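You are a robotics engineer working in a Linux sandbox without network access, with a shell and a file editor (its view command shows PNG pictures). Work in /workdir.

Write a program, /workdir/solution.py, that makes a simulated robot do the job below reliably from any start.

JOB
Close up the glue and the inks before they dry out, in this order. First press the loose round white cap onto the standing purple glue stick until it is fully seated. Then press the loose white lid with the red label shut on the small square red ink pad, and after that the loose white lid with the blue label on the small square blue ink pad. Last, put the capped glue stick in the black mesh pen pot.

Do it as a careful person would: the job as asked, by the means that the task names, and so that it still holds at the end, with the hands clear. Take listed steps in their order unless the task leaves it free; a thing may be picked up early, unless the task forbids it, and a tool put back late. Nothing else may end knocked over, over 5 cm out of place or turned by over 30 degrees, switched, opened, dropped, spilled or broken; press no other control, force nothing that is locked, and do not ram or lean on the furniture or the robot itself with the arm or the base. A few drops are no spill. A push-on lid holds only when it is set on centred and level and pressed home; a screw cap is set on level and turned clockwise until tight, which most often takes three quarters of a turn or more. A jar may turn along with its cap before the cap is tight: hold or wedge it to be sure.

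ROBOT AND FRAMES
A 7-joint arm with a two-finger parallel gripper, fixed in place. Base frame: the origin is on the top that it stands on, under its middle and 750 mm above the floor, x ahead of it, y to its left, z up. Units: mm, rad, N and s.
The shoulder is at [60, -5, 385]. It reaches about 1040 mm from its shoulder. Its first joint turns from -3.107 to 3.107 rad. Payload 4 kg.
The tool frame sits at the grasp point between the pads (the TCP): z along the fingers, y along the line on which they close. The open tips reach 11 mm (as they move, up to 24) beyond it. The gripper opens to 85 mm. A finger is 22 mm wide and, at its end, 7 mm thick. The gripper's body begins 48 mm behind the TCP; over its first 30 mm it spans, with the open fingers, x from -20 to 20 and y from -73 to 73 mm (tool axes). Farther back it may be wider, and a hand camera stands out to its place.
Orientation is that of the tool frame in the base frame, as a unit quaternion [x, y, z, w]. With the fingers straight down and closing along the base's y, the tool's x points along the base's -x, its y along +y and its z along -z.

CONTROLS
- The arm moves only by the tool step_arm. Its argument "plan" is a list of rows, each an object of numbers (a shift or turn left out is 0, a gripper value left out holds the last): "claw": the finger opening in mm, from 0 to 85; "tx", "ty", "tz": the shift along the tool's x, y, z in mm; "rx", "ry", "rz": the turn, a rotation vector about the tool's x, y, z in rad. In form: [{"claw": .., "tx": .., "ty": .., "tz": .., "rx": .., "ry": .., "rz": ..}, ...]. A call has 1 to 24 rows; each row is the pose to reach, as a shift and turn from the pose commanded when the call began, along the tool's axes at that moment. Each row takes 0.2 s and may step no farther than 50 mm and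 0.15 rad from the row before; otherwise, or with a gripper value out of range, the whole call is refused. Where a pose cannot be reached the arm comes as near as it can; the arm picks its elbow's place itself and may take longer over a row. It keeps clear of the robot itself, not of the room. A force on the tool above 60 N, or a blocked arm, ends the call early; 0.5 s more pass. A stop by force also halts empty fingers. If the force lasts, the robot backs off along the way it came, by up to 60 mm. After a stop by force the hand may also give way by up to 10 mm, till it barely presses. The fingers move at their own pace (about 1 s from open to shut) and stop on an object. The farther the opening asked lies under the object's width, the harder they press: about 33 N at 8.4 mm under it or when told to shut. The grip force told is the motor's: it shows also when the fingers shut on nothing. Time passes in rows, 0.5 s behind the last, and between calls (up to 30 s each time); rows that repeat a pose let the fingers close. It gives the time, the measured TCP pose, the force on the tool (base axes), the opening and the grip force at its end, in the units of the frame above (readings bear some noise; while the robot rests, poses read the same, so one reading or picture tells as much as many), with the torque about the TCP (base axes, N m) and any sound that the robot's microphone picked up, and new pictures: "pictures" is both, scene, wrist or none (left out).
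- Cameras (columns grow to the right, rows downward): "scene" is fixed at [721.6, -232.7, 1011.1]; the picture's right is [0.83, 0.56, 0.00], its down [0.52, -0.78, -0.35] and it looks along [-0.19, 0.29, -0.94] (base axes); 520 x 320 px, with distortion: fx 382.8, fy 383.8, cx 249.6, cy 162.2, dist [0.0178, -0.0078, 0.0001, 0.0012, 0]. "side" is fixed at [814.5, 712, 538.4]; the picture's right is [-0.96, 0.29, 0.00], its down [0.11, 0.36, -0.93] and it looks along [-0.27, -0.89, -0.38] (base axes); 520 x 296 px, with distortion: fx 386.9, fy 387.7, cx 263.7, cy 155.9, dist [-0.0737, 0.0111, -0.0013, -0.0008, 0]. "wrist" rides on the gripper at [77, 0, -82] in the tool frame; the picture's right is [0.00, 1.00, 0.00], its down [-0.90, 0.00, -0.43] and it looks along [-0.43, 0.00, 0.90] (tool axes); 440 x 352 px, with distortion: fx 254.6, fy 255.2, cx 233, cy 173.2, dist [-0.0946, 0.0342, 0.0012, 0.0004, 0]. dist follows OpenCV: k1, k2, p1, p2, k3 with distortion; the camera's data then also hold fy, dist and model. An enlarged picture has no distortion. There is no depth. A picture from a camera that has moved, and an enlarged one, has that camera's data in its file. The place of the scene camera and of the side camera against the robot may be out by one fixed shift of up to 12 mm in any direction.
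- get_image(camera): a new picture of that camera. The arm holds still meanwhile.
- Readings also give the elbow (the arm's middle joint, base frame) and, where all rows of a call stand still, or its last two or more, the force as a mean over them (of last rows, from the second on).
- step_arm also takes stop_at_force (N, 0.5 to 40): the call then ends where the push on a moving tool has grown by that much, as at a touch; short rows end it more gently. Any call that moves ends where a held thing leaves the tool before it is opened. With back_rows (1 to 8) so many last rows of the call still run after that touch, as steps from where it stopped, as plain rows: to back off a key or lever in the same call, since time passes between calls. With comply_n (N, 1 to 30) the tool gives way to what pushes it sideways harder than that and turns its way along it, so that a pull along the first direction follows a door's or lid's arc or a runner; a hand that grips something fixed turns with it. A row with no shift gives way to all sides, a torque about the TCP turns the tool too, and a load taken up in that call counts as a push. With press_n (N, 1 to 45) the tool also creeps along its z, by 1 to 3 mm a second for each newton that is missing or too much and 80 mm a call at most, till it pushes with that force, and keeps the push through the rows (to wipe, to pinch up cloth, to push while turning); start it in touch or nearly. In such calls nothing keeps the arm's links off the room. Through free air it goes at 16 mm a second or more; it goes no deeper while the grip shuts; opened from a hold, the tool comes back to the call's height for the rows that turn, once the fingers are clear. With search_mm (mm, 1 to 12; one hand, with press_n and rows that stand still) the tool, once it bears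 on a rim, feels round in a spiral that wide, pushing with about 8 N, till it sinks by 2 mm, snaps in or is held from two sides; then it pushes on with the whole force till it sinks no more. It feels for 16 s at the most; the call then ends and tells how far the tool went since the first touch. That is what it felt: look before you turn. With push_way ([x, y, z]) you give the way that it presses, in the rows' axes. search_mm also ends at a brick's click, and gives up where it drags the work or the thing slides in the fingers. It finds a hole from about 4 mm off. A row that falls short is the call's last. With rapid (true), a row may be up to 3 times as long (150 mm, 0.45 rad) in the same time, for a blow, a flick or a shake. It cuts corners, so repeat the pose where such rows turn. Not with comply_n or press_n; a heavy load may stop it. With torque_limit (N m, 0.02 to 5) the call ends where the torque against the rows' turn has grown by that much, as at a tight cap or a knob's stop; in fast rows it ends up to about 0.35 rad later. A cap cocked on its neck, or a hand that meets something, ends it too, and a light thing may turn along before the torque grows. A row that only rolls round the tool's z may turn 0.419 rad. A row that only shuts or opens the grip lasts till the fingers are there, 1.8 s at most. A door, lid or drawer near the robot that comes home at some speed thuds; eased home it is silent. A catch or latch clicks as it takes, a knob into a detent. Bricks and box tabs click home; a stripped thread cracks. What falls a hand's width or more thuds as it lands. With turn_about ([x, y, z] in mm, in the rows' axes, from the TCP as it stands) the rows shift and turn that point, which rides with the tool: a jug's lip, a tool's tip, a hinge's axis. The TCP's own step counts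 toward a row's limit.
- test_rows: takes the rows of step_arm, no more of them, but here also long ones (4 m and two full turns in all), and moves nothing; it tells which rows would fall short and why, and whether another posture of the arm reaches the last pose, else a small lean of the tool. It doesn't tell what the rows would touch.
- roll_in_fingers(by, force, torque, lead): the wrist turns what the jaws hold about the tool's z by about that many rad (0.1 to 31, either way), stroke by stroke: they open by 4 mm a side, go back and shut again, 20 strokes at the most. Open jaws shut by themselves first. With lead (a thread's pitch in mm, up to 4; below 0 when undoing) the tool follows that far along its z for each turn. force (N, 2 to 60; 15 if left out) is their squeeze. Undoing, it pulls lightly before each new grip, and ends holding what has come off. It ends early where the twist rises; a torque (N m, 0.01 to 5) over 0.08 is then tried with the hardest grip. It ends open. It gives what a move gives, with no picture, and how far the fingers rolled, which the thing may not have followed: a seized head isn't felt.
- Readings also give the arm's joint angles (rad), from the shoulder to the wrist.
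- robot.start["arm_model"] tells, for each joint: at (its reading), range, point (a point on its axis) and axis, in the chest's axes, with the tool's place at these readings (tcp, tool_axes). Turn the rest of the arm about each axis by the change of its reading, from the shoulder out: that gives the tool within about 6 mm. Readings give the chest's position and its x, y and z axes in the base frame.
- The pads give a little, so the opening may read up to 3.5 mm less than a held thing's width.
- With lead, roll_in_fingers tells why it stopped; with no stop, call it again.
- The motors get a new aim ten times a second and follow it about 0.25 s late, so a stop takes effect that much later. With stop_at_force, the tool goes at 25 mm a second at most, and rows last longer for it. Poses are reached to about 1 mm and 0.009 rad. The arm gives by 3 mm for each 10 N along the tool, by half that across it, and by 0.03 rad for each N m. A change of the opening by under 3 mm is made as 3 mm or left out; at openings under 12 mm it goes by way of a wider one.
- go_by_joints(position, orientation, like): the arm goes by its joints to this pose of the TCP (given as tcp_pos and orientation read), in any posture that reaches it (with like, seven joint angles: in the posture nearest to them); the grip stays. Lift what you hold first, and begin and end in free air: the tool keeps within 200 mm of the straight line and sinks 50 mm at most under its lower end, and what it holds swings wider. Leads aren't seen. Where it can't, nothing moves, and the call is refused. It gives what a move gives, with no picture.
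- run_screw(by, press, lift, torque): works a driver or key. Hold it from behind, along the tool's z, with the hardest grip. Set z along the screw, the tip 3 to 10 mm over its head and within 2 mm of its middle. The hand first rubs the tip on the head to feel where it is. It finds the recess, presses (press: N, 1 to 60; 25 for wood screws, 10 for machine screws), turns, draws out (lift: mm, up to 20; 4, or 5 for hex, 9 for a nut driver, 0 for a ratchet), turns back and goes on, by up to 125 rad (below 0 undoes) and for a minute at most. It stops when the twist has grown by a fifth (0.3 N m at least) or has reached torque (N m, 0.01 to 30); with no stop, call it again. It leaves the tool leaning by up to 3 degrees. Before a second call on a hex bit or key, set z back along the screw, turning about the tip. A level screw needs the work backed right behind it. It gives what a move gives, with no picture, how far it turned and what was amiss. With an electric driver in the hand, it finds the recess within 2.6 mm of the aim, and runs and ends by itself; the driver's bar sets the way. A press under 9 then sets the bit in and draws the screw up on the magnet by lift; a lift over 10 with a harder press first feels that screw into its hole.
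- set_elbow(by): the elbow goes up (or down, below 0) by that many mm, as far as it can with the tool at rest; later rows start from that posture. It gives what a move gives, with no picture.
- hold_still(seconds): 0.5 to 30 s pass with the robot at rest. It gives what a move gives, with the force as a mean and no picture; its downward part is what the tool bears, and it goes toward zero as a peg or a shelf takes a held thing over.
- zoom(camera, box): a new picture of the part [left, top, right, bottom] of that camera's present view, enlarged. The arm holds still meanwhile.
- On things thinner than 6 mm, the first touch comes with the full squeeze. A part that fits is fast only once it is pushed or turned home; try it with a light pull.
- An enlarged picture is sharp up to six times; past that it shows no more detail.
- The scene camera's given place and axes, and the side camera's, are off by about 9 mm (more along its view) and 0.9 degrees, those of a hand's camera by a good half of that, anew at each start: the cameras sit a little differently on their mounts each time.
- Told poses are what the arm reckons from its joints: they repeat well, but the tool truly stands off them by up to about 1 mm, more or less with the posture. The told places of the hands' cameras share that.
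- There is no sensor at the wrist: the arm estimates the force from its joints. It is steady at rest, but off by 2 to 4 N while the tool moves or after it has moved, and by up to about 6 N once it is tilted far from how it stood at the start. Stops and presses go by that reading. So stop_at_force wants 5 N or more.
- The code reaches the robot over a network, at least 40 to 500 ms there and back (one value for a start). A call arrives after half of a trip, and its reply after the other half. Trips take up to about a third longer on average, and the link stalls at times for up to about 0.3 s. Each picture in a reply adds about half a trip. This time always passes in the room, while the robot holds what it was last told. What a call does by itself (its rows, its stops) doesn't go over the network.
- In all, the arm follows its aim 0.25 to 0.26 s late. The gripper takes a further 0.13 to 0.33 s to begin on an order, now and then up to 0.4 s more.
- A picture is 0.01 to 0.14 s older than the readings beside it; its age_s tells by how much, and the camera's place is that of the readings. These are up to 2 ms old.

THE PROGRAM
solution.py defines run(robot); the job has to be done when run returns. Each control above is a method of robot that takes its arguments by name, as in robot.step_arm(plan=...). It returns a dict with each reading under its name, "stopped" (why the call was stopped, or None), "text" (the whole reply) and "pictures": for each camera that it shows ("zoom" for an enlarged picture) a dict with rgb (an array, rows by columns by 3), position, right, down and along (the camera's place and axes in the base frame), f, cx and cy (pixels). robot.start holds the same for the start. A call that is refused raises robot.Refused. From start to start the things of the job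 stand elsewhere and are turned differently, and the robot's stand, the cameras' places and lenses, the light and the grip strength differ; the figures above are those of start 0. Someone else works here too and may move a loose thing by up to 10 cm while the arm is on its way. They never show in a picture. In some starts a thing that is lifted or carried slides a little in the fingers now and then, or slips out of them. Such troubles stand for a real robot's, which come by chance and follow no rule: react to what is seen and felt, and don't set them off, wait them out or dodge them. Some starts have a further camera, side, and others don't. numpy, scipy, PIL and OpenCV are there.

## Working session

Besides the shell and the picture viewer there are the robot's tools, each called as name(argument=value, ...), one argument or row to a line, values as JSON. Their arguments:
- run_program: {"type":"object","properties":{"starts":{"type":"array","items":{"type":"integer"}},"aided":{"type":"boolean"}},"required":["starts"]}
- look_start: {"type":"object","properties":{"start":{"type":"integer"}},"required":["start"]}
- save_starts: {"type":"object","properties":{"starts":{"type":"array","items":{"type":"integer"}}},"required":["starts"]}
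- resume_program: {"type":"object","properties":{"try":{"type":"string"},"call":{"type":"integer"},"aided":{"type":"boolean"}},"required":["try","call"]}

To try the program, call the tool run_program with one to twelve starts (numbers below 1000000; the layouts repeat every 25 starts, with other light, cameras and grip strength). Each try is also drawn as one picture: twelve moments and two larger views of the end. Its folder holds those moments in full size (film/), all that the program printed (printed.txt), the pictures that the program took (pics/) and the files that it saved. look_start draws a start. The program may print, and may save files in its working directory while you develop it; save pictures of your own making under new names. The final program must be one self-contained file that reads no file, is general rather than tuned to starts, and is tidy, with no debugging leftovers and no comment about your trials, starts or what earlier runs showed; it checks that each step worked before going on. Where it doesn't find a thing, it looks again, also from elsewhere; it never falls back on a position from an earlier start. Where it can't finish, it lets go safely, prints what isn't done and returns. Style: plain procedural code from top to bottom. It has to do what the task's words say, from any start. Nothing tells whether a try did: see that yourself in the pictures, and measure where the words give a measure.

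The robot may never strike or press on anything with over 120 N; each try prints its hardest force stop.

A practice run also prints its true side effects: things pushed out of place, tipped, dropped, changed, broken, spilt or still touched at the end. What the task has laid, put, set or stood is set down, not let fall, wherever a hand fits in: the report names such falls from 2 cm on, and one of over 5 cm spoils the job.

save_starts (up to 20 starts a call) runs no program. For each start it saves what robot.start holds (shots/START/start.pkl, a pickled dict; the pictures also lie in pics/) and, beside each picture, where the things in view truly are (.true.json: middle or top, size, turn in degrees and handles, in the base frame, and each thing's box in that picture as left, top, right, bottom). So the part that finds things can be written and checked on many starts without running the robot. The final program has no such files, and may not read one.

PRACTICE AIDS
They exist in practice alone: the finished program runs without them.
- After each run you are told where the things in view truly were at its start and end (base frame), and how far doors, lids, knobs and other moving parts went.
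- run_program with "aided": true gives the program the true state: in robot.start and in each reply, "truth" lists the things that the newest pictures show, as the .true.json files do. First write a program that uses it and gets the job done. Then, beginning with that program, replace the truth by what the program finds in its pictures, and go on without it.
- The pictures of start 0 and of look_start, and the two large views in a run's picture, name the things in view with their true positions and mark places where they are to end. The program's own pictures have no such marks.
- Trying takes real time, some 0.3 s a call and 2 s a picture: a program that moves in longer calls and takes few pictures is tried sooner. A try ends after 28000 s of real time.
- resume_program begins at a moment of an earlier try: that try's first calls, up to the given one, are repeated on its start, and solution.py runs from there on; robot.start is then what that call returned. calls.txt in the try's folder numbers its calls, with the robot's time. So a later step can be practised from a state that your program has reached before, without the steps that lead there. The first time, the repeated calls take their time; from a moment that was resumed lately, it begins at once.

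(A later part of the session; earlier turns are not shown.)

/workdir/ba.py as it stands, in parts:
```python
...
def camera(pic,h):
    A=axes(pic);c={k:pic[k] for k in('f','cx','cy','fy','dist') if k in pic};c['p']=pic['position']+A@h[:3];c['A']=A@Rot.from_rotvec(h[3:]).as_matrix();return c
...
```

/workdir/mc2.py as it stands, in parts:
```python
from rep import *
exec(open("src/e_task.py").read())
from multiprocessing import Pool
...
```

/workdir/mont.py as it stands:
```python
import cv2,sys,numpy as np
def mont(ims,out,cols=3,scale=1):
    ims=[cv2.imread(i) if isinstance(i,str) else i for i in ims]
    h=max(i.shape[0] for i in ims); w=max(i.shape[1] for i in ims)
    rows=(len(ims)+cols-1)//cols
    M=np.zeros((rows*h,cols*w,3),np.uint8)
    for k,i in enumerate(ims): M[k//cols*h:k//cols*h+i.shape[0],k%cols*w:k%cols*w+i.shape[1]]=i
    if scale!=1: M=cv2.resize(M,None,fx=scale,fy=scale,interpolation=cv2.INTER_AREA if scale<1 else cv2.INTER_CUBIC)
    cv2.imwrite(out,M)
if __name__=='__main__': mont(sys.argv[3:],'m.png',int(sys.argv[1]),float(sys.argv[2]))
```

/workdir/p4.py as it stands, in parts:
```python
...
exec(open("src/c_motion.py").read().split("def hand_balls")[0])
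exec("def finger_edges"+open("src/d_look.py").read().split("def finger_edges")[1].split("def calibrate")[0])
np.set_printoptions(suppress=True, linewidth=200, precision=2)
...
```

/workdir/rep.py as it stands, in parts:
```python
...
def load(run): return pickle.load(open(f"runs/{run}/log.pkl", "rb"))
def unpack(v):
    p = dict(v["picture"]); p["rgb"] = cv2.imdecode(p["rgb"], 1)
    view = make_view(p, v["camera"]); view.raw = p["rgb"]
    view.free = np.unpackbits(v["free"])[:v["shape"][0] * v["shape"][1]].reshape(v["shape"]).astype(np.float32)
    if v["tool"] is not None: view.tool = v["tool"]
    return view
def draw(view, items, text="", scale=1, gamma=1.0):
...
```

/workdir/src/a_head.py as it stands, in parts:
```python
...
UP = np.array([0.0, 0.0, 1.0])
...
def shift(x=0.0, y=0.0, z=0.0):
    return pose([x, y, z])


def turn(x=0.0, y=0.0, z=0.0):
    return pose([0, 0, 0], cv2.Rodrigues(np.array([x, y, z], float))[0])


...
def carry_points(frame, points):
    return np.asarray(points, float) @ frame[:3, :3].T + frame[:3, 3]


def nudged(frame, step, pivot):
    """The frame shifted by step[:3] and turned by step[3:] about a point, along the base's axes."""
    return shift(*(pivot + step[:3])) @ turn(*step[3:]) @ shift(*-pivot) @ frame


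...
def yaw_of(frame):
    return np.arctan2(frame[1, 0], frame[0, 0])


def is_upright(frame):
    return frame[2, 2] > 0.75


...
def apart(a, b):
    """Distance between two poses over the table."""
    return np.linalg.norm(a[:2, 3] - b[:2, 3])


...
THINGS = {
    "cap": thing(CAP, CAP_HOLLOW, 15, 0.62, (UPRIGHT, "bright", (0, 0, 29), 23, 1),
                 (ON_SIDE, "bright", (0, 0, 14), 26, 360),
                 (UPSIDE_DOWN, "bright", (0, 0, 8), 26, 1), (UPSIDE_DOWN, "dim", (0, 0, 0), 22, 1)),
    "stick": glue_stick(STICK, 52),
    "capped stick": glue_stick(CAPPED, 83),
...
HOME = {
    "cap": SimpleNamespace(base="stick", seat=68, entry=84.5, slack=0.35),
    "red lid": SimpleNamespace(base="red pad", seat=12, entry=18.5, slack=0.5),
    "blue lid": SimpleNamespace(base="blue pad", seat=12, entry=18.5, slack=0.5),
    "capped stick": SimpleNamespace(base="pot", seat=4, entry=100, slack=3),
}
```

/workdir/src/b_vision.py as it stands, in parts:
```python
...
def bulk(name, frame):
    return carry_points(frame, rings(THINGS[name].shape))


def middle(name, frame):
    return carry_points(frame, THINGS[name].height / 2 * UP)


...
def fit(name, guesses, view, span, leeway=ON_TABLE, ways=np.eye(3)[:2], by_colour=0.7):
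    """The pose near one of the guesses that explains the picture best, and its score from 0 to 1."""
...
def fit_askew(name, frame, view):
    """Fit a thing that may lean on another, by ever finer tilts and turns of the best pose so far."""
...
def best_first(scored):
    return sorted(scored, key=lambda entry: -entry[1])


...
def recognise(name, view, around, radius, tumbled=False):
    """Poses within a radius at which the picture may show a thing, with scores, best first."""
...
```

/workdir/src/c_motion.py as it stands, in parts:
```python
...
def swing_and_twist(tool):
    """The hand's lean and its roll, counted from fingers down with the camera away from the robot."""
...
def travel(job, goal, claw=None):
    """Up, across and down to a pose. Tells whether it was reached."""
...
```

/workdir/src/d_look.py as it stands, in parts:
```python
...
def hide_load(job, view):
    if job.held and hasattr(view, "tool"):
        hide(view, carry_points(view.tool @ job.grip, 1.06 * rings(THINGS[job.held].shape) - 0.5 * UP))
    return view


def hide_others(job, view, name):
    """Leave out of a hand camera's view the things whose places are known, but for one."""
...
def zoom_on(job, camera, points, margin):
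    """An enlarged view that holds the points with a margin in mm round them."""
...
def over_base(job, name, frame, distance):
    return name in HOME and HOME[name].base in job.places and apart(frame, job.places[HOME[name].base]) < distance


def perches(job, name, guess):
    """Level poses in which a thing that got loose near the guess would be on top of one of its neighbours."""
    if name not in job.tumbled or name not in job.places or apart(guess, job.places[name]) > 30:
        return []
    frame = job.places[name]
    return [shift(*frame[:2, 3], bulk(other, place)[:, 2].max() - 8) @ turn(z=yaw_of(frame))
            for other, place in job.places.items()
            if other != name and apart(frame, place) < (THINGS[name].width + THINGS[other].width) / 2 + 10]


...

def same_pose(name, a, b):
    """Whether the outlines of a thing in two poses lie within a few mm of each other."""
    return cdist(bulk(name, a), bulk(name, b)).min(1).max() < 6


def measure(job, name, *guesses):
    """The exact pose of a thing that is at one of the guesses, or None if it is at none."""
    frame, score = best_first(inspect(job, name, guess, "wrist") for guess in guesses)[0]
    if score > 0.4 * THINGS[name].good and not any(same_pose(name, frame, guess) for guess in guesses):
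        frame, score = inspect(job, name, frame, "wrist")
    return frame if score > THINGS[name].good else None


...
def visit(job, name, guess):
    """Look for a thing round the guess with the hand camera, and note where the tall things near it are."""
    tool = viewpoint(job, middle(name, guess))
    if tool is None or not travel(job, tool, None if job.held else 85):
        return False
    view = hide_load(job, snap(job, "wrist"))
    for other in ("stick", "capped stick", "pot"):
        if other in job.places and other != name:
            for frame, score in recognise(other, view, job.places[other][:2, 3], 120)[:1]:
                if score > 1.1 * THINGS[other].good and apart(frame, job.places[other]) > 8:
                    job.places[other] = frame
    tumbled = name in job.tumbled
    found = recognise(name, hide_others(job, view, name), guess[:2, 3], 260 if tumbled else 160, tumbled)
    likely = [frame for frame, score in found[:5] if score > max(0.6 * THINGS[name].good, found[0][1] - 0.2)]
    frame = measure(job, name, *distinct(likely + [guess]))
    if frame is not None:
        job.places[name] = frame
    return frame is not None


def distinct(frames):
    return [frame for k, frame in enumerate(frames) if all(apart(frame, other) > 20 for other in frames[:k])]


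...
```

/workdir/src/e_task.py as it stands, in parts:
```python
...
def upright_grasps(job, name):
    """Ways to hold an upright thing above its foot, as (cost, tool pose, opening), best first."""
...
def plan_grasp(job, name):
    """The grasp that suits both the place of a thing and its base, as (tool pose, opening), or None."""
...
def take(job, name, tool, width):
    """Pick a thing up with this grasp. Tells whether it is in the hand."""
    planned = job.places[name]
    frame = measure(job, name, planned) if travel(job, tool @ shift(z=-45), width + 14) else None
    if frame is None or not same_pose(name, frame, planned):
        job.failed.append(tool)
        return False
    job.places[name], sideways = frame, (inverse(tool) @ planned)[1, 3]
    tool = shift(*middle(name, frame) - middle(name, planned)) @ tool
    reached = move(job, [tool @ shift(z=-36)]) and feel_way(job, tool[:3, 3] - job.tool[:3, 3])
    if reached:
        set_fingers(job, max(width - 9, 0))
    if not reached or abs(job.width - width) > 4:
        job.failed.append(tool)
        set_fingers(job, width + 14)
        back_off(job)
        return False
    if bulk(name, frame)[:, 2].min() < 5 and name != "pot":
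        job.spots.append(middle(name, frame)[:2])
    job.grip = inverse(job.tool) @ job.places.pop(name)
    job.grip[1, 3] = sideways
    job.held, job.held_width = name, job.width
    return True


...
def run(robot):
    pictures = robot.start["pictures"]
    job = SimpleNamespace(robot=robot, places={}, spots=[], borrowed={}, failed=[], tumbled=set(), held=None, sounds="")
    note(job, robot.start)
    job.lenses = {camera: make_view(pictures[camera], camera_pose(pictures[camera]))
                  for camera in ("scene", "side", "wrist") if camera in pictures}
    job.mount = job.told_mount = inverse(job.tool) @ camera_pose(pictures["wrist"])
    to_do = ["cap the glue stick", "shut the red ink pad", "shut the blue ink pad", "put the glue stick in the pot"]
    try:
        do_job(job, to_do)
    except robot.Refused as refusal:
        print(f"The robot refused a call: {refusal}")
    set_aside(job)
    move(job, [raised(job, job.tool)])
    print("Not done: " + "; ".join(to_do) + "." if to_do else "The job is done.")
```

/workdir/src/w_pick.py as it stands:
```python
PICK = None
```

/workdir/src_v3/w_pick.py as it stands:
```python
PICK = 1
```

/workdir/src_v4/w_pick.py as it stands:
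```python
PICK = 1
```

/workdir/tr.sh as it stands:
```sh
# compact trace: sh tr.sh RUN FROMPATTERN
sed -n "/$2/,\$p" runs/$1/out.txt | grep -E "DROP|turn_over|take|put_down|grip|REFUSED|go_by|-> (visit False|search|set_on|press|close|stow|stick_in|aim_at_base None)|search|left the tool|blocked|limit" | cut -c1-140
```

```bash
cd /workdir && sh tr.sh 034_start86 "^close blue" | head -150 | cut -c1-200
```

```text
  take blue lid [854.4  11.   23.6] up-0.76 yaw0 swing[-1. 40.] twist1 w50
   -> take True 49.9
      grip True [-0.33  0.07  0.05] [ 0.   0.9 -0.1] 49.9
    DROP blue lid [970.3  35.3  47.5] up-0.78 yaw10 swing[ 6. 39.] twist-8
   -> set_on_base False
   -> visit False
  search 
     -> visit False
     -> visit False
     -> visit False
     -> visit False
     -> visit False
    go_by_joints [-1.089, 0.159, -0.312, 2.224, 0.302, 0.169, -0.288] [ 375.2 -326.4  320. ] up-0.82 yaw-46 [ 380.5 -330.   320. ] up-0.83 y
     -> go_by_joints True
     -> visit False
     -> visit False
     -> visit False
     -> visit False
    go_by_joints [-0.712, 0.679, -1.26, 2.531, -1.07, -0.773, 1.133] [451.2  69.4 236.1] up-0.80 yaw10 [ 380.5 -330.   320. ] up-0.83 yaw-46
     -> go_by_joints True
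     -> visit False
     -> visit False
     -> visit False
     -> visit False
     -> visit False
     -> visit False
     -> visit False
     -> visit False
     -> visit False
     -> visit False
   -> search True
  turn_over blue lid
    take blue lid [809.5 370.6  21.5] up-0.57 yaw71 swing[38. 39.] twist-44 w50
     -> take False 64.4
   -> turn_over True
   -> visit False
  search 
     -> visit False
     -> visit False
   -> search True
  turn_over blue lid
    take blue lid [804.1 383.9  21.5] up-0.57 yaw-19 swing[-40.  38.] twist47 w50
     -> take False 64.4
   -> turn_over True
   -> visit False
  search 
     -> visit False
     -> visit False
     -> visit False
    go_by_joints [-0.22, 0.796, -1.084, 2.531, -0.852, -0.881, 0.984] [421.8 210.  203. ] up-0.79 yaw30 [ 380.5 -330.   320. ] up-0.83 yaw-4
     -> go_by_joints True
     -> visit False
     -> visit False
      go_by_joints [-1.042, 0.103, -0.644, 2.531, -0.637, -0.113, 0.646] [ 392.6 -152.9  281.4] up-0.81 yaw-25 [437.9 451.4 149.5] up-0.77 y
       -> go_by_joints True
     -> visit False
     -> visit False
    go_by_joints [-0.672, 0.607, -1.166, 2.529, -1.009, -0.693, 1.066] [452.3  69.3 237.1] up-0.80 yaw10 [ 380.5 -330.   320. ] up-0.83 yaw-
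     -> go_by_joints True
     -> visit False
     -> visit False
     -> visit False
     -> visit False
   -> search True
  turn_over blue lid
    take blue lid [809.2 369.5  19.6] up-0.42 yaw71 swing[46. 46.] twist-45 w50
     -> take False 64.4
   -> turn_over True
    go_by_joints [0.536, 0.929, 0.126, 1.574, -2.199, 0.105, 2.143] [708.5 325.  149.4] up-0.76 yaw27 [708.3 325.2 148.9] up-0.77 yaw27
     -> go_by_joints True
   -> visit False
  search 
     -> visit False
   -> search True
  turn_over blue lid
    take blue lid [803.  384.1  19.6] up-0.42 yaw-19 swing[-47.  45.] twist46 w50
     -> take False 64.4
   -> turn_over True
    go_by_joints [0.377, 0.939, -0.152, 1.557, 2.066, 0.115, -1.988] [709.9 325.4 149.7] up-0.77 yaw27 [709.3 324.9 148.6] up-0.77 yaw27
     -> go_by_joints True
   -> visit False
  search 
     -> visit False
     -> visit False
     -> visit False
     -> visit False
     -> visit False
     -> visit False
      go_by_joints [-1.094, 0.332, -1.114, 2.532, -1.063, -0.382, 1.077] [429.2 -62.3 264.7] up-0.81 yaw-9 [524.1 490.  149.5] up-0.77 yaw47
       -> go_by_joints True
     -> visit False
      go_by_joints [1.656, 0.998, -0.124, 0.953, 0.106, 1.281, -0.049] [-23.9 612.1 190.2] up-1.00 yaw98 [-22.4 615.8 191.1] up-1.00 yaw98
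       -> go_by_joints True
     -> visit False
     -> visit False
     -> visit False
     -> visit False
     -> visit False
     -> visit False
     -> visit False
     -> visit False
     -> visit False
     -> visit False
     -> visit False
      go_by_joints [0.464, 0.948, 0.009, 1.515, 0.202, -0.017, -0.204] [720.4 326.7 147.3] up-0.77 yaw26 [717.9 330.  148.6] up-0.77 yaw27
       -> go_by_joints True
     -> visit False
    go_by_joints [-0.517, 0.565, -0.768, 2.531, -0.641, -0.635, 0.703] [476.2  24.6 214.3] up-0.79 yaw4 [  92.5 -458.8  320. ] up-0.83 yaw-8
     -> go_by_joints True
      go_by_joints [-1.199, 0.0, -0.005, 2.545, -0.138, -0.016, 0.147] [ 190.9 -329.8  292.4] up-0.82 yaw-68 [682.2 314.2 149.5] up-0.77 yaw
       -> go_by_joints True
     -> visit False
    go_by_joints [-0.258, 0.51, -0.478, 2.527, -0.403, -0.564, 0.445] [478.3  47.4 208.2] up-0.79 yaw6 [  92.5 -458.8  320. ] up-0.83 yaw-86
     -> go_by_joints True
      go_by_joints [-1.358, -0.03, -0.033, 2.538, -0.134, 0.028, 0.138] [ 147.8 -338.3  297.5] up-0.82 yaw-75 [524.1 490.  149.5] up-0.77 ya
       -> go_by_joints True
     -> visit False
     -> visit False
    go_by_joints [0.415, 0.634, -0.424, 2.529, -0.323, -0.691, 0.391] [378.4 289.8 180.2] up-0.78 yaw43 [  92.5 -458.8  320. ] up-0.83 yaw-8
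     -> go_by_joints True
     -> visit False
     -> visit False
     -> visit False
   -> search False
 -> close False
```

```bash
cd /workdir && sed -n '/DROP blue lid/,$p' runs/034_start86/out.txt | head -60 | cut -c1-200; cat runs/034_start86/printed.txt
```

```text
    DROP blue lid [970.3  35.3  47.5] up-0.78 yaw10 swing[ 6. 39.] twist-8
    set_aside 
   -> set_on_base False
  visit blue lid
    #206 rec blue lid | 0.67 [997.1  30.2   0. ] up1.00 yaw-17 | 0.37 [979.7 198.7  12. ] up-1.00 yaw1
    #207 fit blue lid W 0.12 c0.32 [996.7  29.6   0. ] up1.00 yaw-17
    #208 fit blue lid W 0.24 c0.08 [975.9  36.3  -0. ] up1.00 yaw10
    #209 rec blue lid | 0.36 [996.1  30.2   0.1] up1.00 yaw-20
    #210 fit blue lid W 0.19 c0.20 [969.9  36.8  12.4] up0.94 yaw-6
    #211 fit blue lid W 0.23 c0.29 [969.   37.2  14.1] up0.99 yaw-12
    #212 fit blue lid W 0.21 c0.29 [968.5  37.3  15. ] up1.00 yaw-12
    #213 fit blue lid W 0.14 c0.14 [967.1  36.2  -0.1] up1.00 yaw10
    #214 fit blue lid W 0.26 c0.14 [967.1  36.2  -0.1] up1.00 yaw10
    #215 rec blue lid | 0.35 [993.3  31.1   0.1] up1.00 yaw-20
    #216 fit blue lid W 0.20 c0.16 [961.8  29.1  13.8] up0.97 yaw11
    #217 fit blue lid W 0.21 c0.17 [961.6  29.1  14.3] up0.97 yaw10
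    #218 fit blue lid W 0.21 c0.17 [962.8  29.9  13.4] up0.97 yaw9
   -> visit False
  search 
    #223 fit blue lid F 0.62 c0.80 [774.9 369.7  12. ] up-1.00 yaw72
    #224 fit blue lid F 0.00 c0.00 [975.6  36.3   0. ] up1.00 yaw10
    #225 rec blue lid | 0.46 [796.3 371.6  12. ] up-1.00 yaw30
    #226 fit blue lid F 0.40 c0.80 [ 623.1 -187.2   12. ] up-1.00 yaw0
    #227 fit blue lid F 0.00 c0.00 [975.6  36.3   0. ] up1.00 yaw10
    #228 rec blue lid | 0.36 [ 623.2 -189.6   12. ] up-1.00 yaw-0
    #229 fit blue lid F 0.34 c0.80 [ 670.4 -164.4   12. ] up-1.00 yaw-0
    #230 fit blue lid F 0.00 c0.00 [975.6  36.3   0. ] up1.00 yaw10
    #231 rec blue lid | 0.32 [ 670.5 -164.5   12. ] up-1.00 yaw-0
    #232 fit blue lid F 0.45 c0.80 [824.2 -16.3  12. ] up-1.00 yaw80
    #233 fit blue lid F 0.00 c0.00 [975.6  36.3   0. ] up1.00 yaw10
    #234 rec blue lid | 0.50 [828.  -14.6  12. ] up-1.00 yaw50
    visit blue lid
      #237 rec blue lid | 0.52 [796.  389.   12.1] up-1.00 yaw69 | 0.31 [678.8 603.1  12. ] up-1.00 yaw6
      #238 fit blue lid W 0.48 c0.79 [804.5 385.9  12.3] up-1.00 yaw69
      #239 fit blue lid W 0.00 c0.00 [975.6  36.3   0. ] up1.00 yaw10
      #240 rec blue lid | 0.47 [808.2 381.   11.8] up-1.00 yaw70
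      #241 fit blue lid W 0.27 c0.49 [780.  379.3  12.1] up-1.00 yaw64
      #242 fit blue lid W 0.00 c0.00 [975.6  36.3   0. ] up1.00 yaw10
      #243 rec blue lid
      #244 fit blue lid W 0.47 c0.79 [804.4 385.9  12.6] up-1.00 yaw69
      #245 fit blue lid W 0.00 c0.00 [975.6  36.3   0. ] up1.00 yaw10
      #246 rec blue lid | 0.47 [810.2 382.2  12.1] up-1.00 yaw80
     -> visit False
    visit blue lid
      #249 rec blue lid | 0.40 [986.5  31.6  12. ] up-1.00 yaw18 | 0.37 [1003.6   35.9   -0. ] up1.00 yaw-39
      #250 fit blue lid W 0.13 c0.05 [977.9  33.4  11.9] up-1.00 yaw11
      #251 fit blue lid W 0.33 c0.07 [968.5  35.6  -0.3] up1.00 yaw10
      #252 rec blue lid | 0.26 [987.1  32.6  11.9] up-1.00 yaw30 | 0.24 [1003.3   36.2   -0.1] up1.00 yaw-41
      #253 fit blue lid W 0.22 c0.13 [971.2  32.1  13.2] up0.95 yaw9
      #254 fit blue lid W 0.22 c0.13 [971.5  32.1  13. ] up0.95 yaw9
      #255 fit blue lid W 0.23 c0.14 [971.6  32.2  13. ] up0.95 yaw9
      #256 fit blue lid W 0.20 c0.80 [ 919.6 -159.3   12. ] up-1.00 yaw-0
      #257 fit blue lid W 0.00 c0.00 [975.6  36.3   0. ] up1.00 yaw10
      #258 rec blue lid | 0.18 [ 919.6 -168.3   12. ] up-1.00 yaw0
      #259 fit blue lid W 0.09 c0.80 [824.5 -10.9  11.9] up-1.00 yaw42
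      #260 fit blue lid W 0.00 c0.00 [975.6  36.3   0. ] up1.00 yaw10
      #261 rec blue lid
      #262 fit blue lid W 0.16 c0.07 [968.6  35.6  -0.4] up1.00 yaw10
      #263 fit blue lid W 0.29 c0.07 [979.7  31.2   0. ] up1.00 yaw10
      #264 rec blue lid | 0.32 [987.2  43.2  12. ] up-1.00 yaw70 | 0.24 [1003.2   36.2   -0.1] up1.00 yaw-41
The red lid has slipped out of the fingers.
Not done: shut the blue ink pad; put the glue stick in the pot.
```

View /workdir/runs/034_start86/film.png

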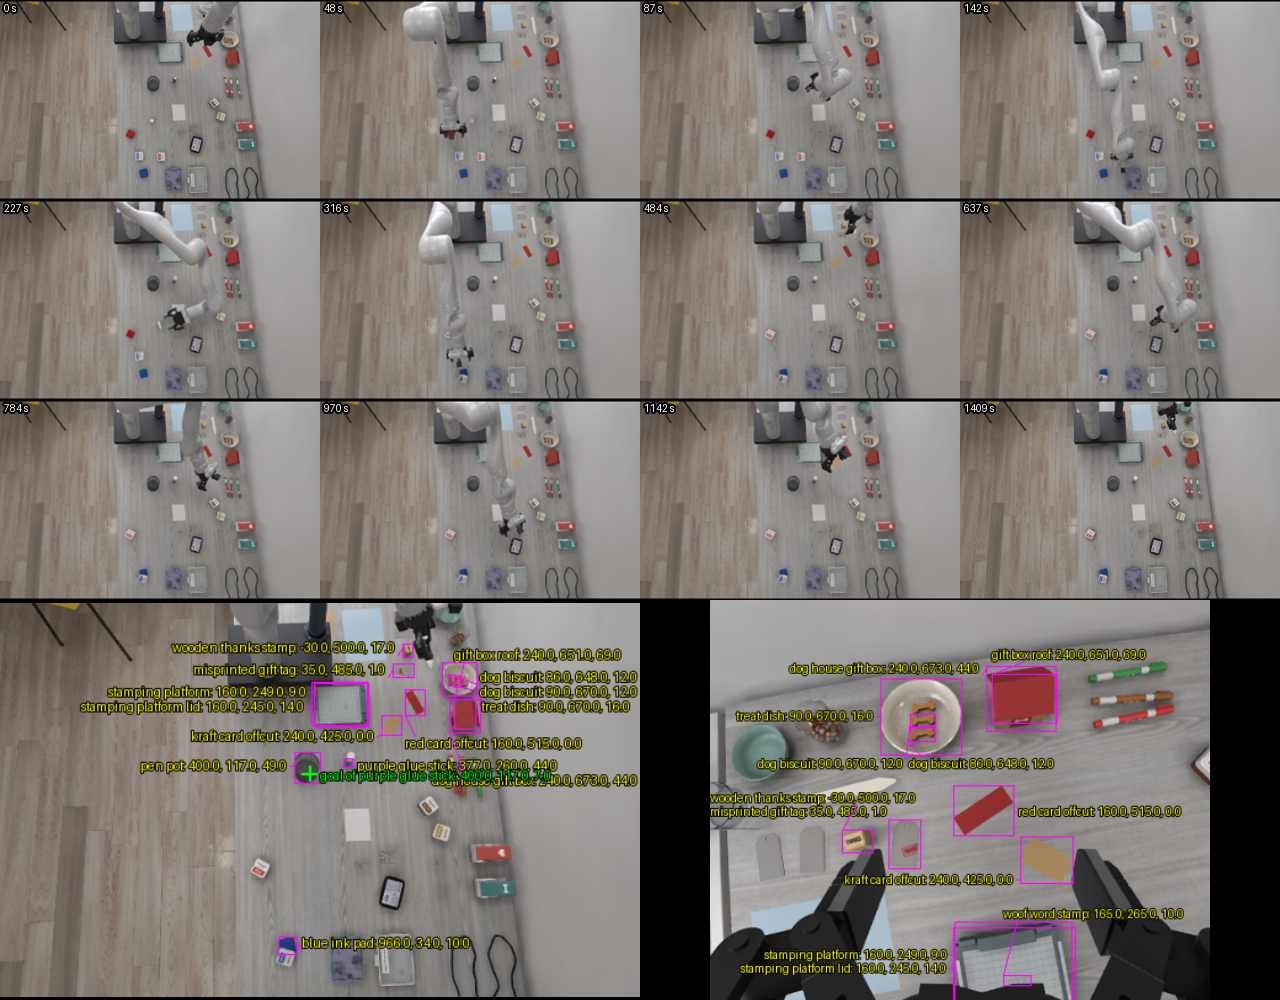

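```bash
cd /workdir && python3 rep.py 3 1.0 034_start86:206,207,209,212,215,249 && sed -n '/DROP cap/,$p' runs/034_start87/out.txt | head -40 | cut -c1-200
```

```text
    DROP cap [862.3 -32.6 124.5] up-0.94 yaw4 swing[ 2. 19.] twist-6
    set_aside 
   -> set_on_base False
  visit cap
    #88 rec cap | 0.48 [ 995.  -148.9   29. ] up-1.00 yaw0 | 0.38 [ 949.7 -229.7   29. ] up-1.00 yaw0
    #89 fit cap W 0.23 c0.90 [ 994.3 -148.3   29. ] up-1.00 yaw0
    #90 fit cap W 0.00 c0.00 [866.2 -32.4   0. ] up1.00 yaw15
    #91 rec cap | 0.18 [ 994.  -148.1   29. ] up-1.00 yaw0
    #92 fit cap W 0.13 c0.89 [ 944.3 -228.7   29. ] up-1.00 yaw8
    #93 fit cap W 0.00 c0.00 [866.2 -32.4   0. ] up1.00 yaw15
    #94 rec cap | 0.15 [ 955.1 -201.5   29. ] up-1.00 yaw-0 | 0.15 [ 955.5 -245.8   29. ] up-1.00 yaw-0
    #95 fit cap W 0.18 c0.16 [857.7 -32.8   0. ] up1.00 yaw15
    #96 fit cap W 0.33 c0.16 [857.7 -32.8   0. ] up1.00 yaw15
    #97 rec cap
    #98 fit cap W 0.21 c1.00 [857.4 -35.2  80.9] up1.00 yaw15
    #99 fit cap W 0.47 c1.00 [855.2 -33.2  79.7] up1.00 yaw23
    #100 fit cap W 0.51 c1.00 [857.  -33.2  77.8] up1.00 yaw27
    #101 fit cap W 0.51 c1.00 [857.1 -33.3  77.7] up1.00 yaw28
    #102 fit cap W 0.34 c0.14 [857.8 -32.5   0. ] up1.00 yaw15
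    #103 rec cap
    #104 fit cap W 0.21 c1.00 [857.4 -35.   80.4] up1.00 yaw15
    #105 fit cap W 0.54 c0.99 [854.3 -32.2  81.3] up1.00 yaw15
    #106 fit cap W 0.53 c0.99 [854.2 -32.   81.4] up0.99 yaw15
   -> visit False
  search 
    #111 fit cap F 0.41 c1.00 [ 218.  -342.2   12.4] up-0.00 yaw-178
    #112 fit cap F 0.00 c0.00 [866.2 -32.4   0. ] up1.00 yaw15
    #113 rec cap | 0.38 [ 206.7 -311.8   12.5] up-0.00 yaw-10 | 0.33 [ 183.2 -321.3   29. ] up-1.00 yaw0
    #114 fit cap F 0.66 c1.00 [348.7 -16.8  12.5] up-0.00 yaw89
    #115 fit cap F 0.00 c0.00 [866.2 -32.4   0. ] up1.00 yaw15
    #116 rec cap | 0.71 [377.4 -16.9  12.5] up0.00 yaw-90 | 0.41 [343.8 -23.2  29. ] up-1.00 yaw0
    #117 fit cap F 0.44 c0.97 [758.3 120.2  12.5] up-0.00 yaw134
    #118 fit cap F 0.00 c0.00 [866.2 -32.4   0. ] up1.00 yaw15
    #119 rec cap | 0.52 [762.8 119.3  12.5] up0.00 yaw161 | 0.44 [760.9 115.1  29. ] up-1.00 yaw-0
    #120 fit cap F 0.37 c1.00 [775.4  99.9  12.5] up0.00 yaw-1
    #121 fit cap F 0.00 c0.00 [866.2 -32.4   0. ] up1.00 yaw15
    #122 rec cap | 0.46 [761.8 114.8  29. ] up-1.00 yaw0 | 0.38 [803.8 112.   12.5] up-0.00 yaw-90
    visit cap
      #125 rec cap | 0.50 [151.7  32.4  29. ] up-1.00 yaw-0 | 0.49 [ 223.2 -225.8    0. ] up1.00 yaw-0
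      #126 fit cap W 0.13 c1.00 [151.6  32.2  29.1] up-1.00 yaw-0
```

View /workdir/m.png

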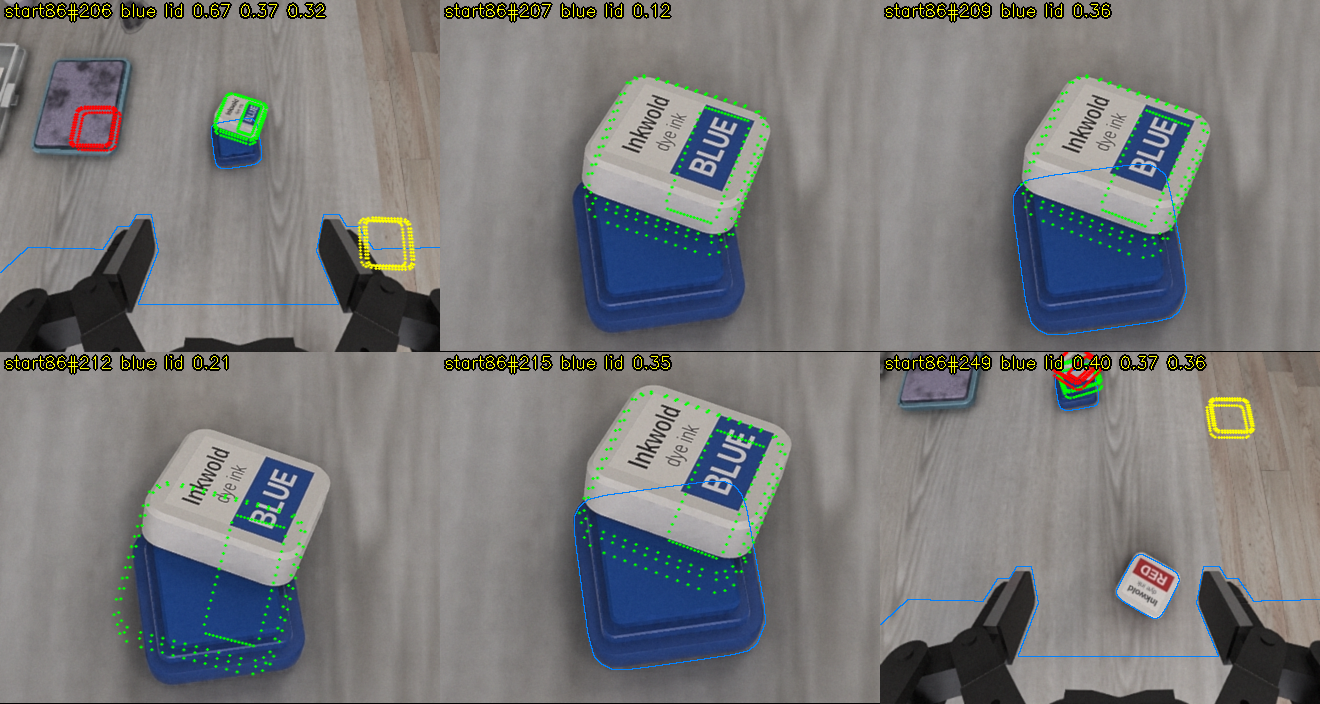

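```bash
cd /workdir && python3 rep.py 3 1.0 034_start87:88,98,99,101,104,106 && grep -n "take cap\|-> take" runs/034_start87/out.txt | head -30 | cut -c1-160
```

```text
62:  take cap [556.1 -98.9  32.4] up-0.94 yaw-11 swing[ 0. 20.] twist0 w25
66:   -> take True 24.8
442:    take cap [ 371.8 -368.2   26.4] up-0.82 yaw71 swing[-30.  18.] twist-120 w24.96
449:     -> take False 38.9
473:    take cap [ 390.9 -378.7   26.4] up-0.82 yaw-110 swing[ 31. -17.] twist61 w24.96
480:     -> take False 38.9
498:    take cap [ 371.1 -370.    27.1] up-0.91 yaw71 swing[-21.  13.] twist-121 w24.96
505:     -> take False 39.2
526:    take cap [ 366.1 -385.    26.4] up-0.82 yaw-109 swing[ 29. -19.] twist57 w24.96
533:     -> take False 39.2
551:    take cap [ 364.7 -388.3   23.2] up-0.57 yaw72 swing[ 46. -30.] twist-123 w24.96
558:     -> take False 39.2
576:    take cap [ 367.1 -382.6   27.1] up-0.91 yaw-109 swing[ 21. -14.] twist57 w24.96
583:     -> take False 39.2
601:    take cap [ 366.1 -385.    26.4] up-0.82 yaw-108 swing[ 29. -19.] twist57 w24.96
608:     -> take False 38.9
626:    take cap [ 364.7 -388.3   23.2] up-0.57 yaw71 swing[ 46. -30.] twist-123 w24.96
633:     -> take False 39.2
651:    take cap [ 366.9 -382.5   27.1] up-0.91 yaw-108 swing[ 21. -14.] twist57 w24.96
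658:     -> take False 39.2
676:    take cap [ 366.2 -384.7   26.4] up-0.82 yaw-108 swing[ 29. -19.] twist57 w24.96
683:     -> take False 39.2
701:    take cap [ 364.6 -388.3   23.2] up-0.57 yaw72 swing[ 46. -30.] twist-123 w24.96
708:     -> take False 38.9
729:    take cap [ 366.6 -382.3   27.1] up-0.91 yaw-108 swing[ 21. -14.] twist57 w24.96
736:     -> take False 39.2
```

View /workdir/m.png

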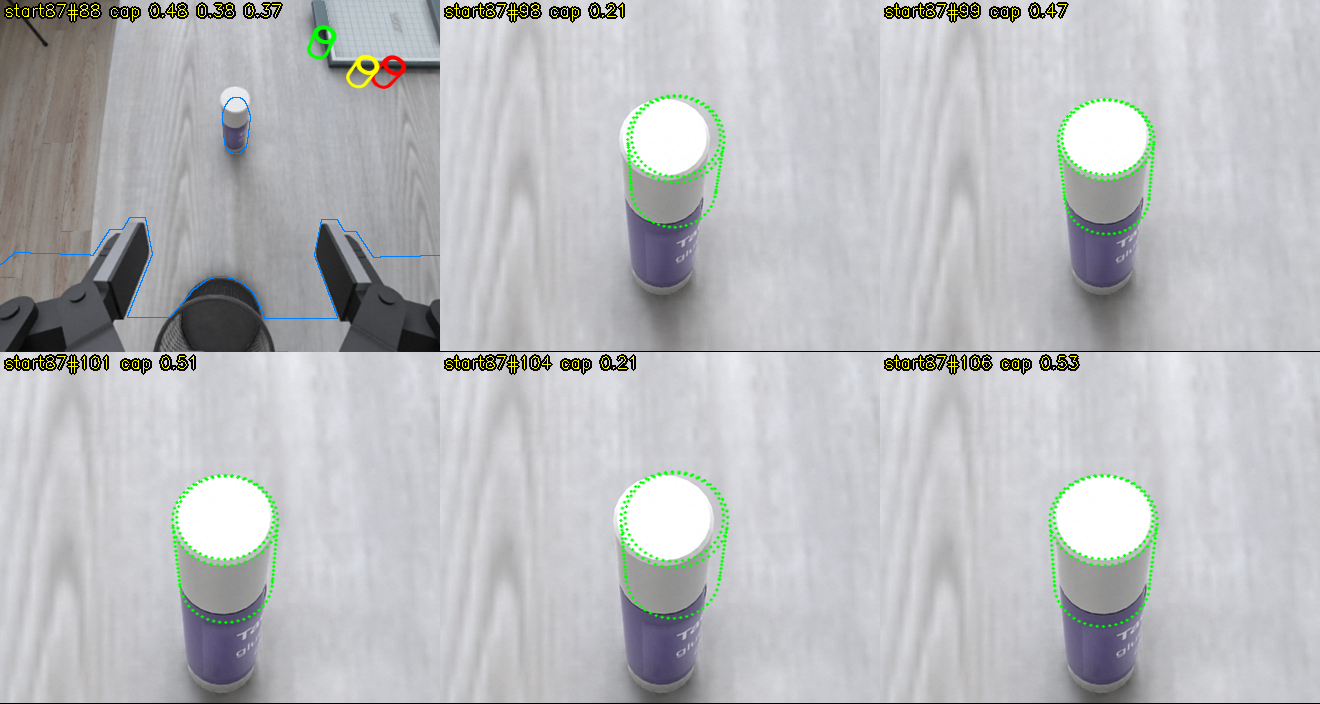

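```bash
cd /workdir && cat > q1.py <<'EOF'
from rep import *
import time
L=load("034_start86")
ims=[]
for kv,kr in ((207,209),(213,215),(250,252)):
    v=unpack(L[kv]["view"])
    frames=[f for f,s in L[kr]["result"] if is_upright(f)]
    f=frames[0]
    for h in (6,10):
        ray=v.camera[:3,3]-middle("blue lid",f)
        g=shift(*ray*h/ray[2])@f
        t=time.time(); r,s=fit_askew("blue lid",g,v)
        print(kv,h,r[:3,3],r[:3,2],round(s,2),round(time.time()-t,1))
        ims.append(draw(v,[("blue lid",r)],f"{kv} {h} {s:.2f}"))
L=load("034_start87")
for kv in (98,104):
    v=unpack(L[kv]["view"])
    for z in (68,72,79):
        g=shift(864,-33,z)
        r,s=fit_askew("cap",g,v)
        print(kv,z,r[:3,3],r[:3,2],round(s,2))
        ims.append(draw(v,[("cap",r)],f"{kv} {z} {s:.2f}"))
mont(ims,"m.png",4,0.75)
EOF
python3 q1.py
```

```text
207 6 [993.32  30.06  11.25] [ 0.4  -0.14  0.91] 0.78 0.8
207 10 [993.31  30.06  11.25] [ 0.4  -0.14  0.91] 0.8 0.7
213 6 [993.32  30.03  11.25] [ 0.4  -0.14  0.91] 0.8 0.7
213 10 [993.32  30.03  11.26] [ 0.4  -0.14  0.91] 0.79 0.7
250 6 [971.71  38.2    7.2 ] [-0.17  0.19  0.97] 0.19 0.8
250 10 [989.64  39.93  10.23] [0.22 0.24 0.95] 0.18 0.7
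98 68 [863.76 -32.6   69.71] [-0. -0.  1.] 0.81
98 72 [863.76 -32.6   69.71] [-0. -0.  1.] 0.81
98 79 [863.72 -32.61  69.8 ] [-0. -0.  1.] 0.81
104 68 [863.74 -32.62  69.7 ] [-0. -0.  1.] 0.82
104 72 [863.74 -32.62  69.7 ] [-0. -0.  1.] 0.82
104 79 [855.16 -33.31  80.37] [0.09 0.04 1.  ] 0.47
```

View /workdir/m.png

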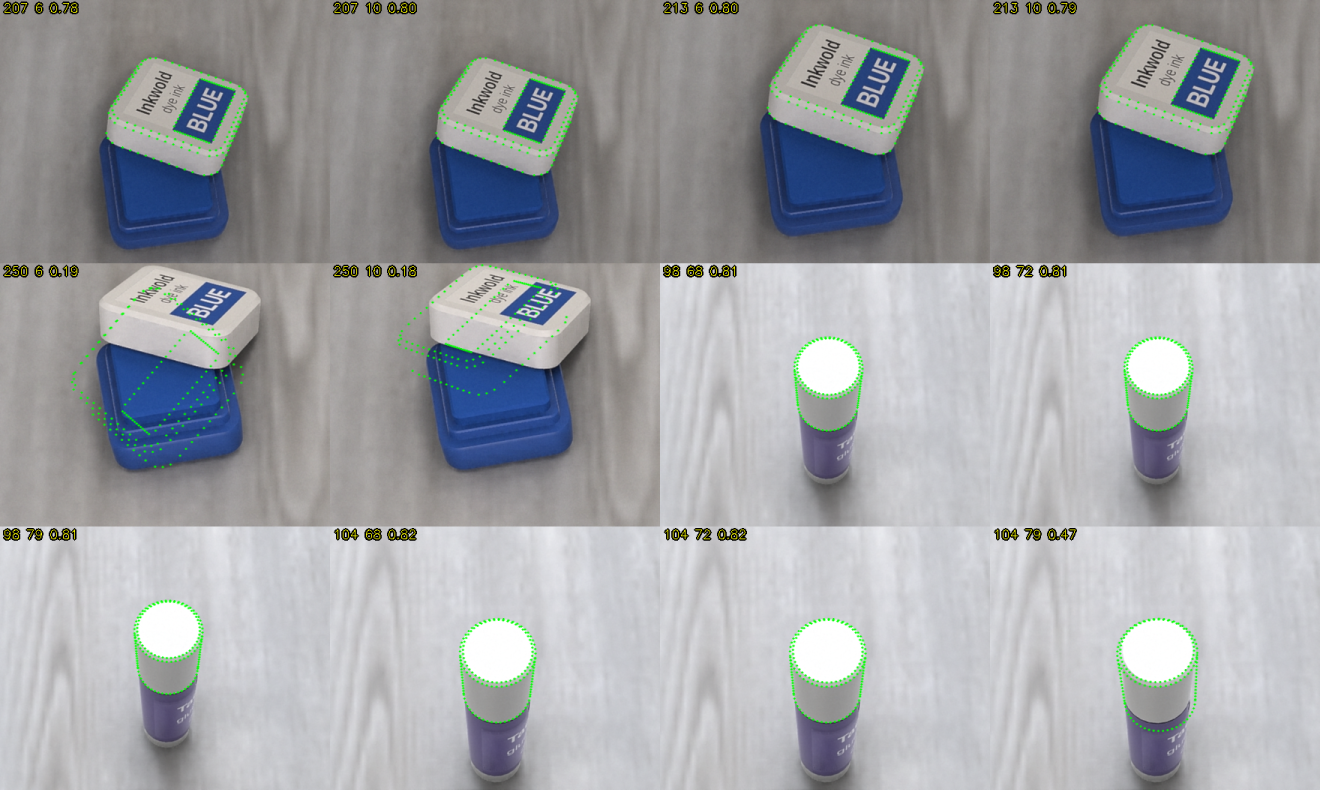

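```bash
cd /workdir && cp -r src src_v5 && python3 - <<'EOF'
import re
p="src/d_look.py"; s=open(p).read()
old=s[s.index("def perches("):s.index("def same_pose(")]
new='''def neighbours(job, name, frame):
    return [other for other, place in job.places.items()
            if other != name and apart(frame, place) < (THINGS[name].width + THINGS[other].width) / 2 + 10]


def perches(job, name, guess):
    """Level poses in which a thing that got loose near the guess would be on a neighbour, or home on its base."""
    if name not in job.tumbled or name not in job.places or apart(guess, job.places[name]) > 30:
        return []
    frame = job.places[name]
    feet = [(*frame[:2, 3], bulk(other, job.places[other])[:, 2].max() - 8) for other in neighbours(job, name, frame)]
    if over_base(job, name, frame, 25):
        feet.append(carry_points(job.places[HOME[name].base], HOME[name].seat * UP))
    return [shift(*foot) @ turn(z=yaw_of(frame)) for foot in feet]


def inspect(job, name, guess, camera):
    """Fit a thing that rests near the guess in an enlarged picture. Gives its pose and score."""
    tumbled, centre, perched = name in job.tumbled, middle(name, guess), perches(job, name, guess)
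    points = np.vstack([bulk(name, frame) for frame in [guess] + perched])
    view = hide_load(job, zoom_on(job, camera, points, 20 if tumbled else 12))
    yaws = (0,) if THINGS[name].round and is_upright(guess) else (0, -0.14, 0.14)
    fits = [fit(name, [nudged(guess, np.r_[0, 0, 0, 0, 0, yaw], centre) for yaw in yaws], view, 8)]
    if name in job.places:
        fits.append(fit(name, [job.places[name]], view, 8, by_colour=0.3))
    if tumbled or best_first(fits)[0][1] < 1.2 * THINGS[name].good:
        fits += recognise(name, hide_others(job, view, name), centre, 40, tumbled)
    frame, score = best_first(fits)[0]
    if tumbled and score < 1.35 * THINGS[name].good:
        ray = view.camera[:3, 3] - frame[:3, 3]
        leaning = [shift(*8 * ray / ray[2]) @ frame] if neighbours(job, name, frame) else []
        fits += [fit_askew(name, start, view) for start in perched + leaning]
    return best_first(fits)[0]


'''
s=s.replace(old,new)
s=s.replace('''    frame = measure(job, name, *distinct(likely + [guess]))
    if frame is not None:
        job.places[name] = frame
    return frame is not None
''','''    frame = measure(job, name, *distinct(likely + [guess]))
    if frame is None or sum(other == name and apart(frame, place) < 30 for other, place in job.not_there) > 2:
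        return False
    job.places[name] = frame
    return True
''')
open(p,"w").write(s)
p="src/e_task.py"; s=open(p).read()
s=s.replace('''    frame = measure(job, name, planned) if travel(job, tool @ shift(z=-45), width + 14) else None
    if frame is None or not same_pose(name, frame, planned):
''','''    arrived = travel(job, tool @ shift(z=-45), width + 14)
    frame = measure(job, name, planned) if arrived else None
    if arrived and frame is None:
        job.not_there.append((name, planned))
    if frame is None or not same_pose(name, frame, planned):
''')
s=s.replace('''    job = SimpleNamespace(robot=robot, places={}, spots=[], borrowed={}, failed=[], tumbled=set(), held=None, sounds="")
''','''    job = SimpleNamespace(robot=robot, places={}, spots=[], borrowed={}, failed=[], not_there=[], tumbled=set(),
                          held=None, sounds="")
''')
open(p,"w").write(s)
EOF
cat > q2.py <<'EOF'
from rep import *
exec(open("src/e_task.py").read())
L=load("034_start86")
v=unpack(L[207]["view"])
f=[f for f,s in L[209]["result"] if is_upright(f)][0]
ray=v.camera[:3,3]-f[:3,3]
r,s=fit_askew("blue lid",shift(*8*ray/ray[2])@f,v); print(r,s)
job=SimpleNamespace(places={"blue lid":r,"blue pad":shift(966,34)@turn(z=np.radians(10)),"pot":shift(400,117),"capped stick":shift(377,260)},failed=[],spots=[np.array([860,11.]),np.array([870,120.])])
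g=upright_grasps(job,"blue lid"); print(len(g),[ (round(c,1),np.degrees(swing_and_twist(t)[0]),w) for c,t,w in g[:5]])
print(plan_grasp(job,"blue lid"))
EOF
python3 q2.py
```

```text
[[  0.86   0.32   0.4  993.31]
 [ -0.29   0.95  -0.14  30.06]
 [ -0.42   0.     0.91  11.25]
 [  0.     0.     0.     1.  ]] 0.7826196701747096
0 []
None
```

```bash
cd /workdir && sed -n 1,40p mc2.py; python3 - <<'EOF'
import pickle,glob,json
import numpy as np
P=[]
for s in range(15):
    fs=glob.glob(f"shots/{s}/**/*scene*.true.json",recursive=True)
    if not fs: continue
    t=json.load(open(fs[0]))
    t=t if isinstance(t,list) else t.get("things",t)
    print(s,[(x["name"][:12],[round(v) for v in x.get("middle",x.get("top"))[:2]]) for x in t if any(k in x["name"] for k in ("red ink","blue ink"))])
EOF
```

```text
from rep import *
exec(open("src/e_task.py").read())
from multiprocessing import Pool
import time
LOGS = []
def take(job, name, tool, width):
    job.grip = inverse(tool) @ job.places[name]; job.held = name
    if name != "pot": job.spots.append(job.places[name][:2, 3])
    LOGS.append(f"take {name} {job.places[name][:2,3].round()} l{np.degrees(np.arccos(-tool[2,2])):.0f} w{width}"); del job.places[name]; return True
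def put_down(job, frame): job.places[job.held] = frame; LOGS.append(f"-> {frame[:2,3].round()}"); job.held = None
def locate(job, name): return True
def one(seed):
    rng = np.random.default_rng(seed); LOGS.clear(); t0 = time.time()
    x0, sgn = [(330, -1), (430, -1), (670, 1), (620, 1), (870, 1)][rng.integers(5)]
    pl = {"cap": (x0 - 230 * sgn, 100 * sgn), "red lid": (x0, 150 * sgn), "blue lid": (x0 - 10 * sgn, 10 * sgn)}
    W = {"cap": 13, "red lid": 33, "blue lid": 33, "stick": 13, "red pad": 33, "blue pad": 33, "pot": 42}
    for n in ("pot", "stick", "red pad", "blue pad"):
        while True:
            p = np.array([rng.uniform(200, 1040), rng.uniform(-90, 230) * sgn]); r = np.hypot(p[0] - 60, p[1])
            if 220 < r < (975 if n == "pot" else 945) and all(np.linalg.norm(p - q) > W[n] + W[m] + 25 for m, q in pl.items()): break
        pl[n] = p
    j = SimpleNamespace(places={k: shift(*v) @ turn(z=rng.uniform(0, 6.3) if "pad" in k else np.pi * (sgn < 0)) for k, v in pl.items()}, failed=[], tumbled=set(), spots=[], held=None, width=85, borrowed={})
    for n in ("cap", "red lid", "blue lid", "capped stick"):
        for k in range(4):
            p = plan_grasp(j, n); base = HOME[n].base
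            if p is not None: break
            LOGS.append(f"[room {n}]"); make_room(j, n)
        else: LOGS.append("FAIL")
        j.spots.append(j.places[n][:2, 3])
        j.places[n] = shift(z=HOME[n].seat) @ j.places[base]
        if base != "pot":
            top = carry_points(j.places[n], THINGS[n].height * UP); points = obstacles(j, n, base)
            tools = [grasp_pose(top, bearing(top) + heading, l, 0, top[2], top[2] + 0.6) for heading in np.radians(np.arange(-90, 91, 15)) for l in LEANS]
            if not cheapest_first((strain(tool, 0, points) + 0.3 * strain(shift(z=30) @ tool, 0, points), tool) for tool in tools): LOGS.append("NOPRESS")
            if not put_pot_back(j): LOGS.append("NOTBACK")
        if n == "cap": j.places["capped stick"] = j.places.pop("stick"); del j.places["cap"]
    return f"{seed} {time.time()-t0:.0f}s " + " ".join(LOGS) if LOGS else ""
if __name__ == "__main__":
    with Pool(2) as p:
        for r in p.imap(one, eval(sys.argv[1])):Traceback (most recent call last):
  File "<stdin>", line 9, in <module>
TypeError: 'NoneType' object is not subscriptable
```

```bash
cd /workdir && nproc && cat > q3.py <<'EOF'
from rep import *
exec(open("src/e_task.py").read())
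from multiprocessing import Pool
def one(seed):
    rng=np.random.default_rng(seed)
    r=rng.uniform(300,920); b=rng.uniform(-0.3,0.3)
    pad=shift(60+r*np.cos(b),r*np.sin(b))@turn(z=rng.uniform(0,6.3))
    way=rng.uniform(0,6.3); d=rng.uniform(24,40); tilt=np.radians(np.interp(d,[24,40],[25,18]))
    lid=shift(*pad[:2,3])@turn(z=way)@shift(d)@turn(y=tilt)@turn(z=rng.uniform(0,6.3))
    lid=shift(z=-bulk("blue lid",lid)[:,2].min())@lid
    job=SimpleNamespace(places={"blue lid":lid,"blue pad":pad},failed=[],spots=[])
    g=upright_grasps(job,"blue lid")
    return round(r),round(np.degrees(way)),round(d),len(g),plan_grasp(job,"blue lid") is not None
if __name__=="__main__":
    with Pool(2) as p: R=p.map(one,range(80))
    print(np.mean([x[3]>0 for x in R]),np.mean([x[4] for x in R]))
    print(sorted(x for x in R if not x[4]))
EOF
time python3 q3.py
```

```text
2
1.0 1.0
[]
real	0m9.211s
user	0m18.081s
sys	0m0.060s
```

```bash
cd /workdir && sh build.sh src/z_debug.py src/w_pick.py src/y_trouble.py && cat summ.py
```

```text
import re, glob, sys, collections
for f in sorted(glob.glob(f"runs/{sys.argv[1]}/out.txt")):
    t=open(f).read()
    parts=re.split(r"\n(?:close|stow_stick) ?", t)
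    s=f[5:-8]+" cal "+",".join(re.findall(r"-> calibrate (\S+)",t))+f" | init visits {parts[0].count('-> visit')} F{parts[0].count('visit False')} gbj{parts[0].count('-> go_by')}"
    for p in parts[1:]:
        F=[float(x.split()[2]) for x in re.findall(r"step \{\} \[.*?\] F \[(.*?)\]",p)]
        s+=f" | {p.splitlines()[0][:4] or 'pot'} aim{p.count('-> aim_at')} tk{p.count('-> take')} pr{p.count('-> press_home')} F{max(F,default=0):.0f}"
        for k,n in (("visit False","vF"),("take False","tF"),("grip False","gF"),("-> go_by","gbj"),("REFUSED","REF"),("-> search","srch"),("-> turn_over","turn"),("left the tool","slip"),("blocked","blk")):
            if p.count(k): s+=f" {n}{p.count(k)}"
    print(s)
    low=collections.defaultdict(list)
    for m in re.finditer(r"((?:\s*#\d+ (?:fit|rec) .*\n)+)\s*(-> visit True|step|-> aim_at_base \[|grip True|line_up)",t):
        best=collections.defaultdict(float)
        for n,sc in re.findall(r"fit (\D+) W (\S+)",m[1]): best[n]=max(best[n],float(sc))
        for n in best: low[n].append(best[n])
    print("    low:",{n:min(v) for n,v in low.items()})
```

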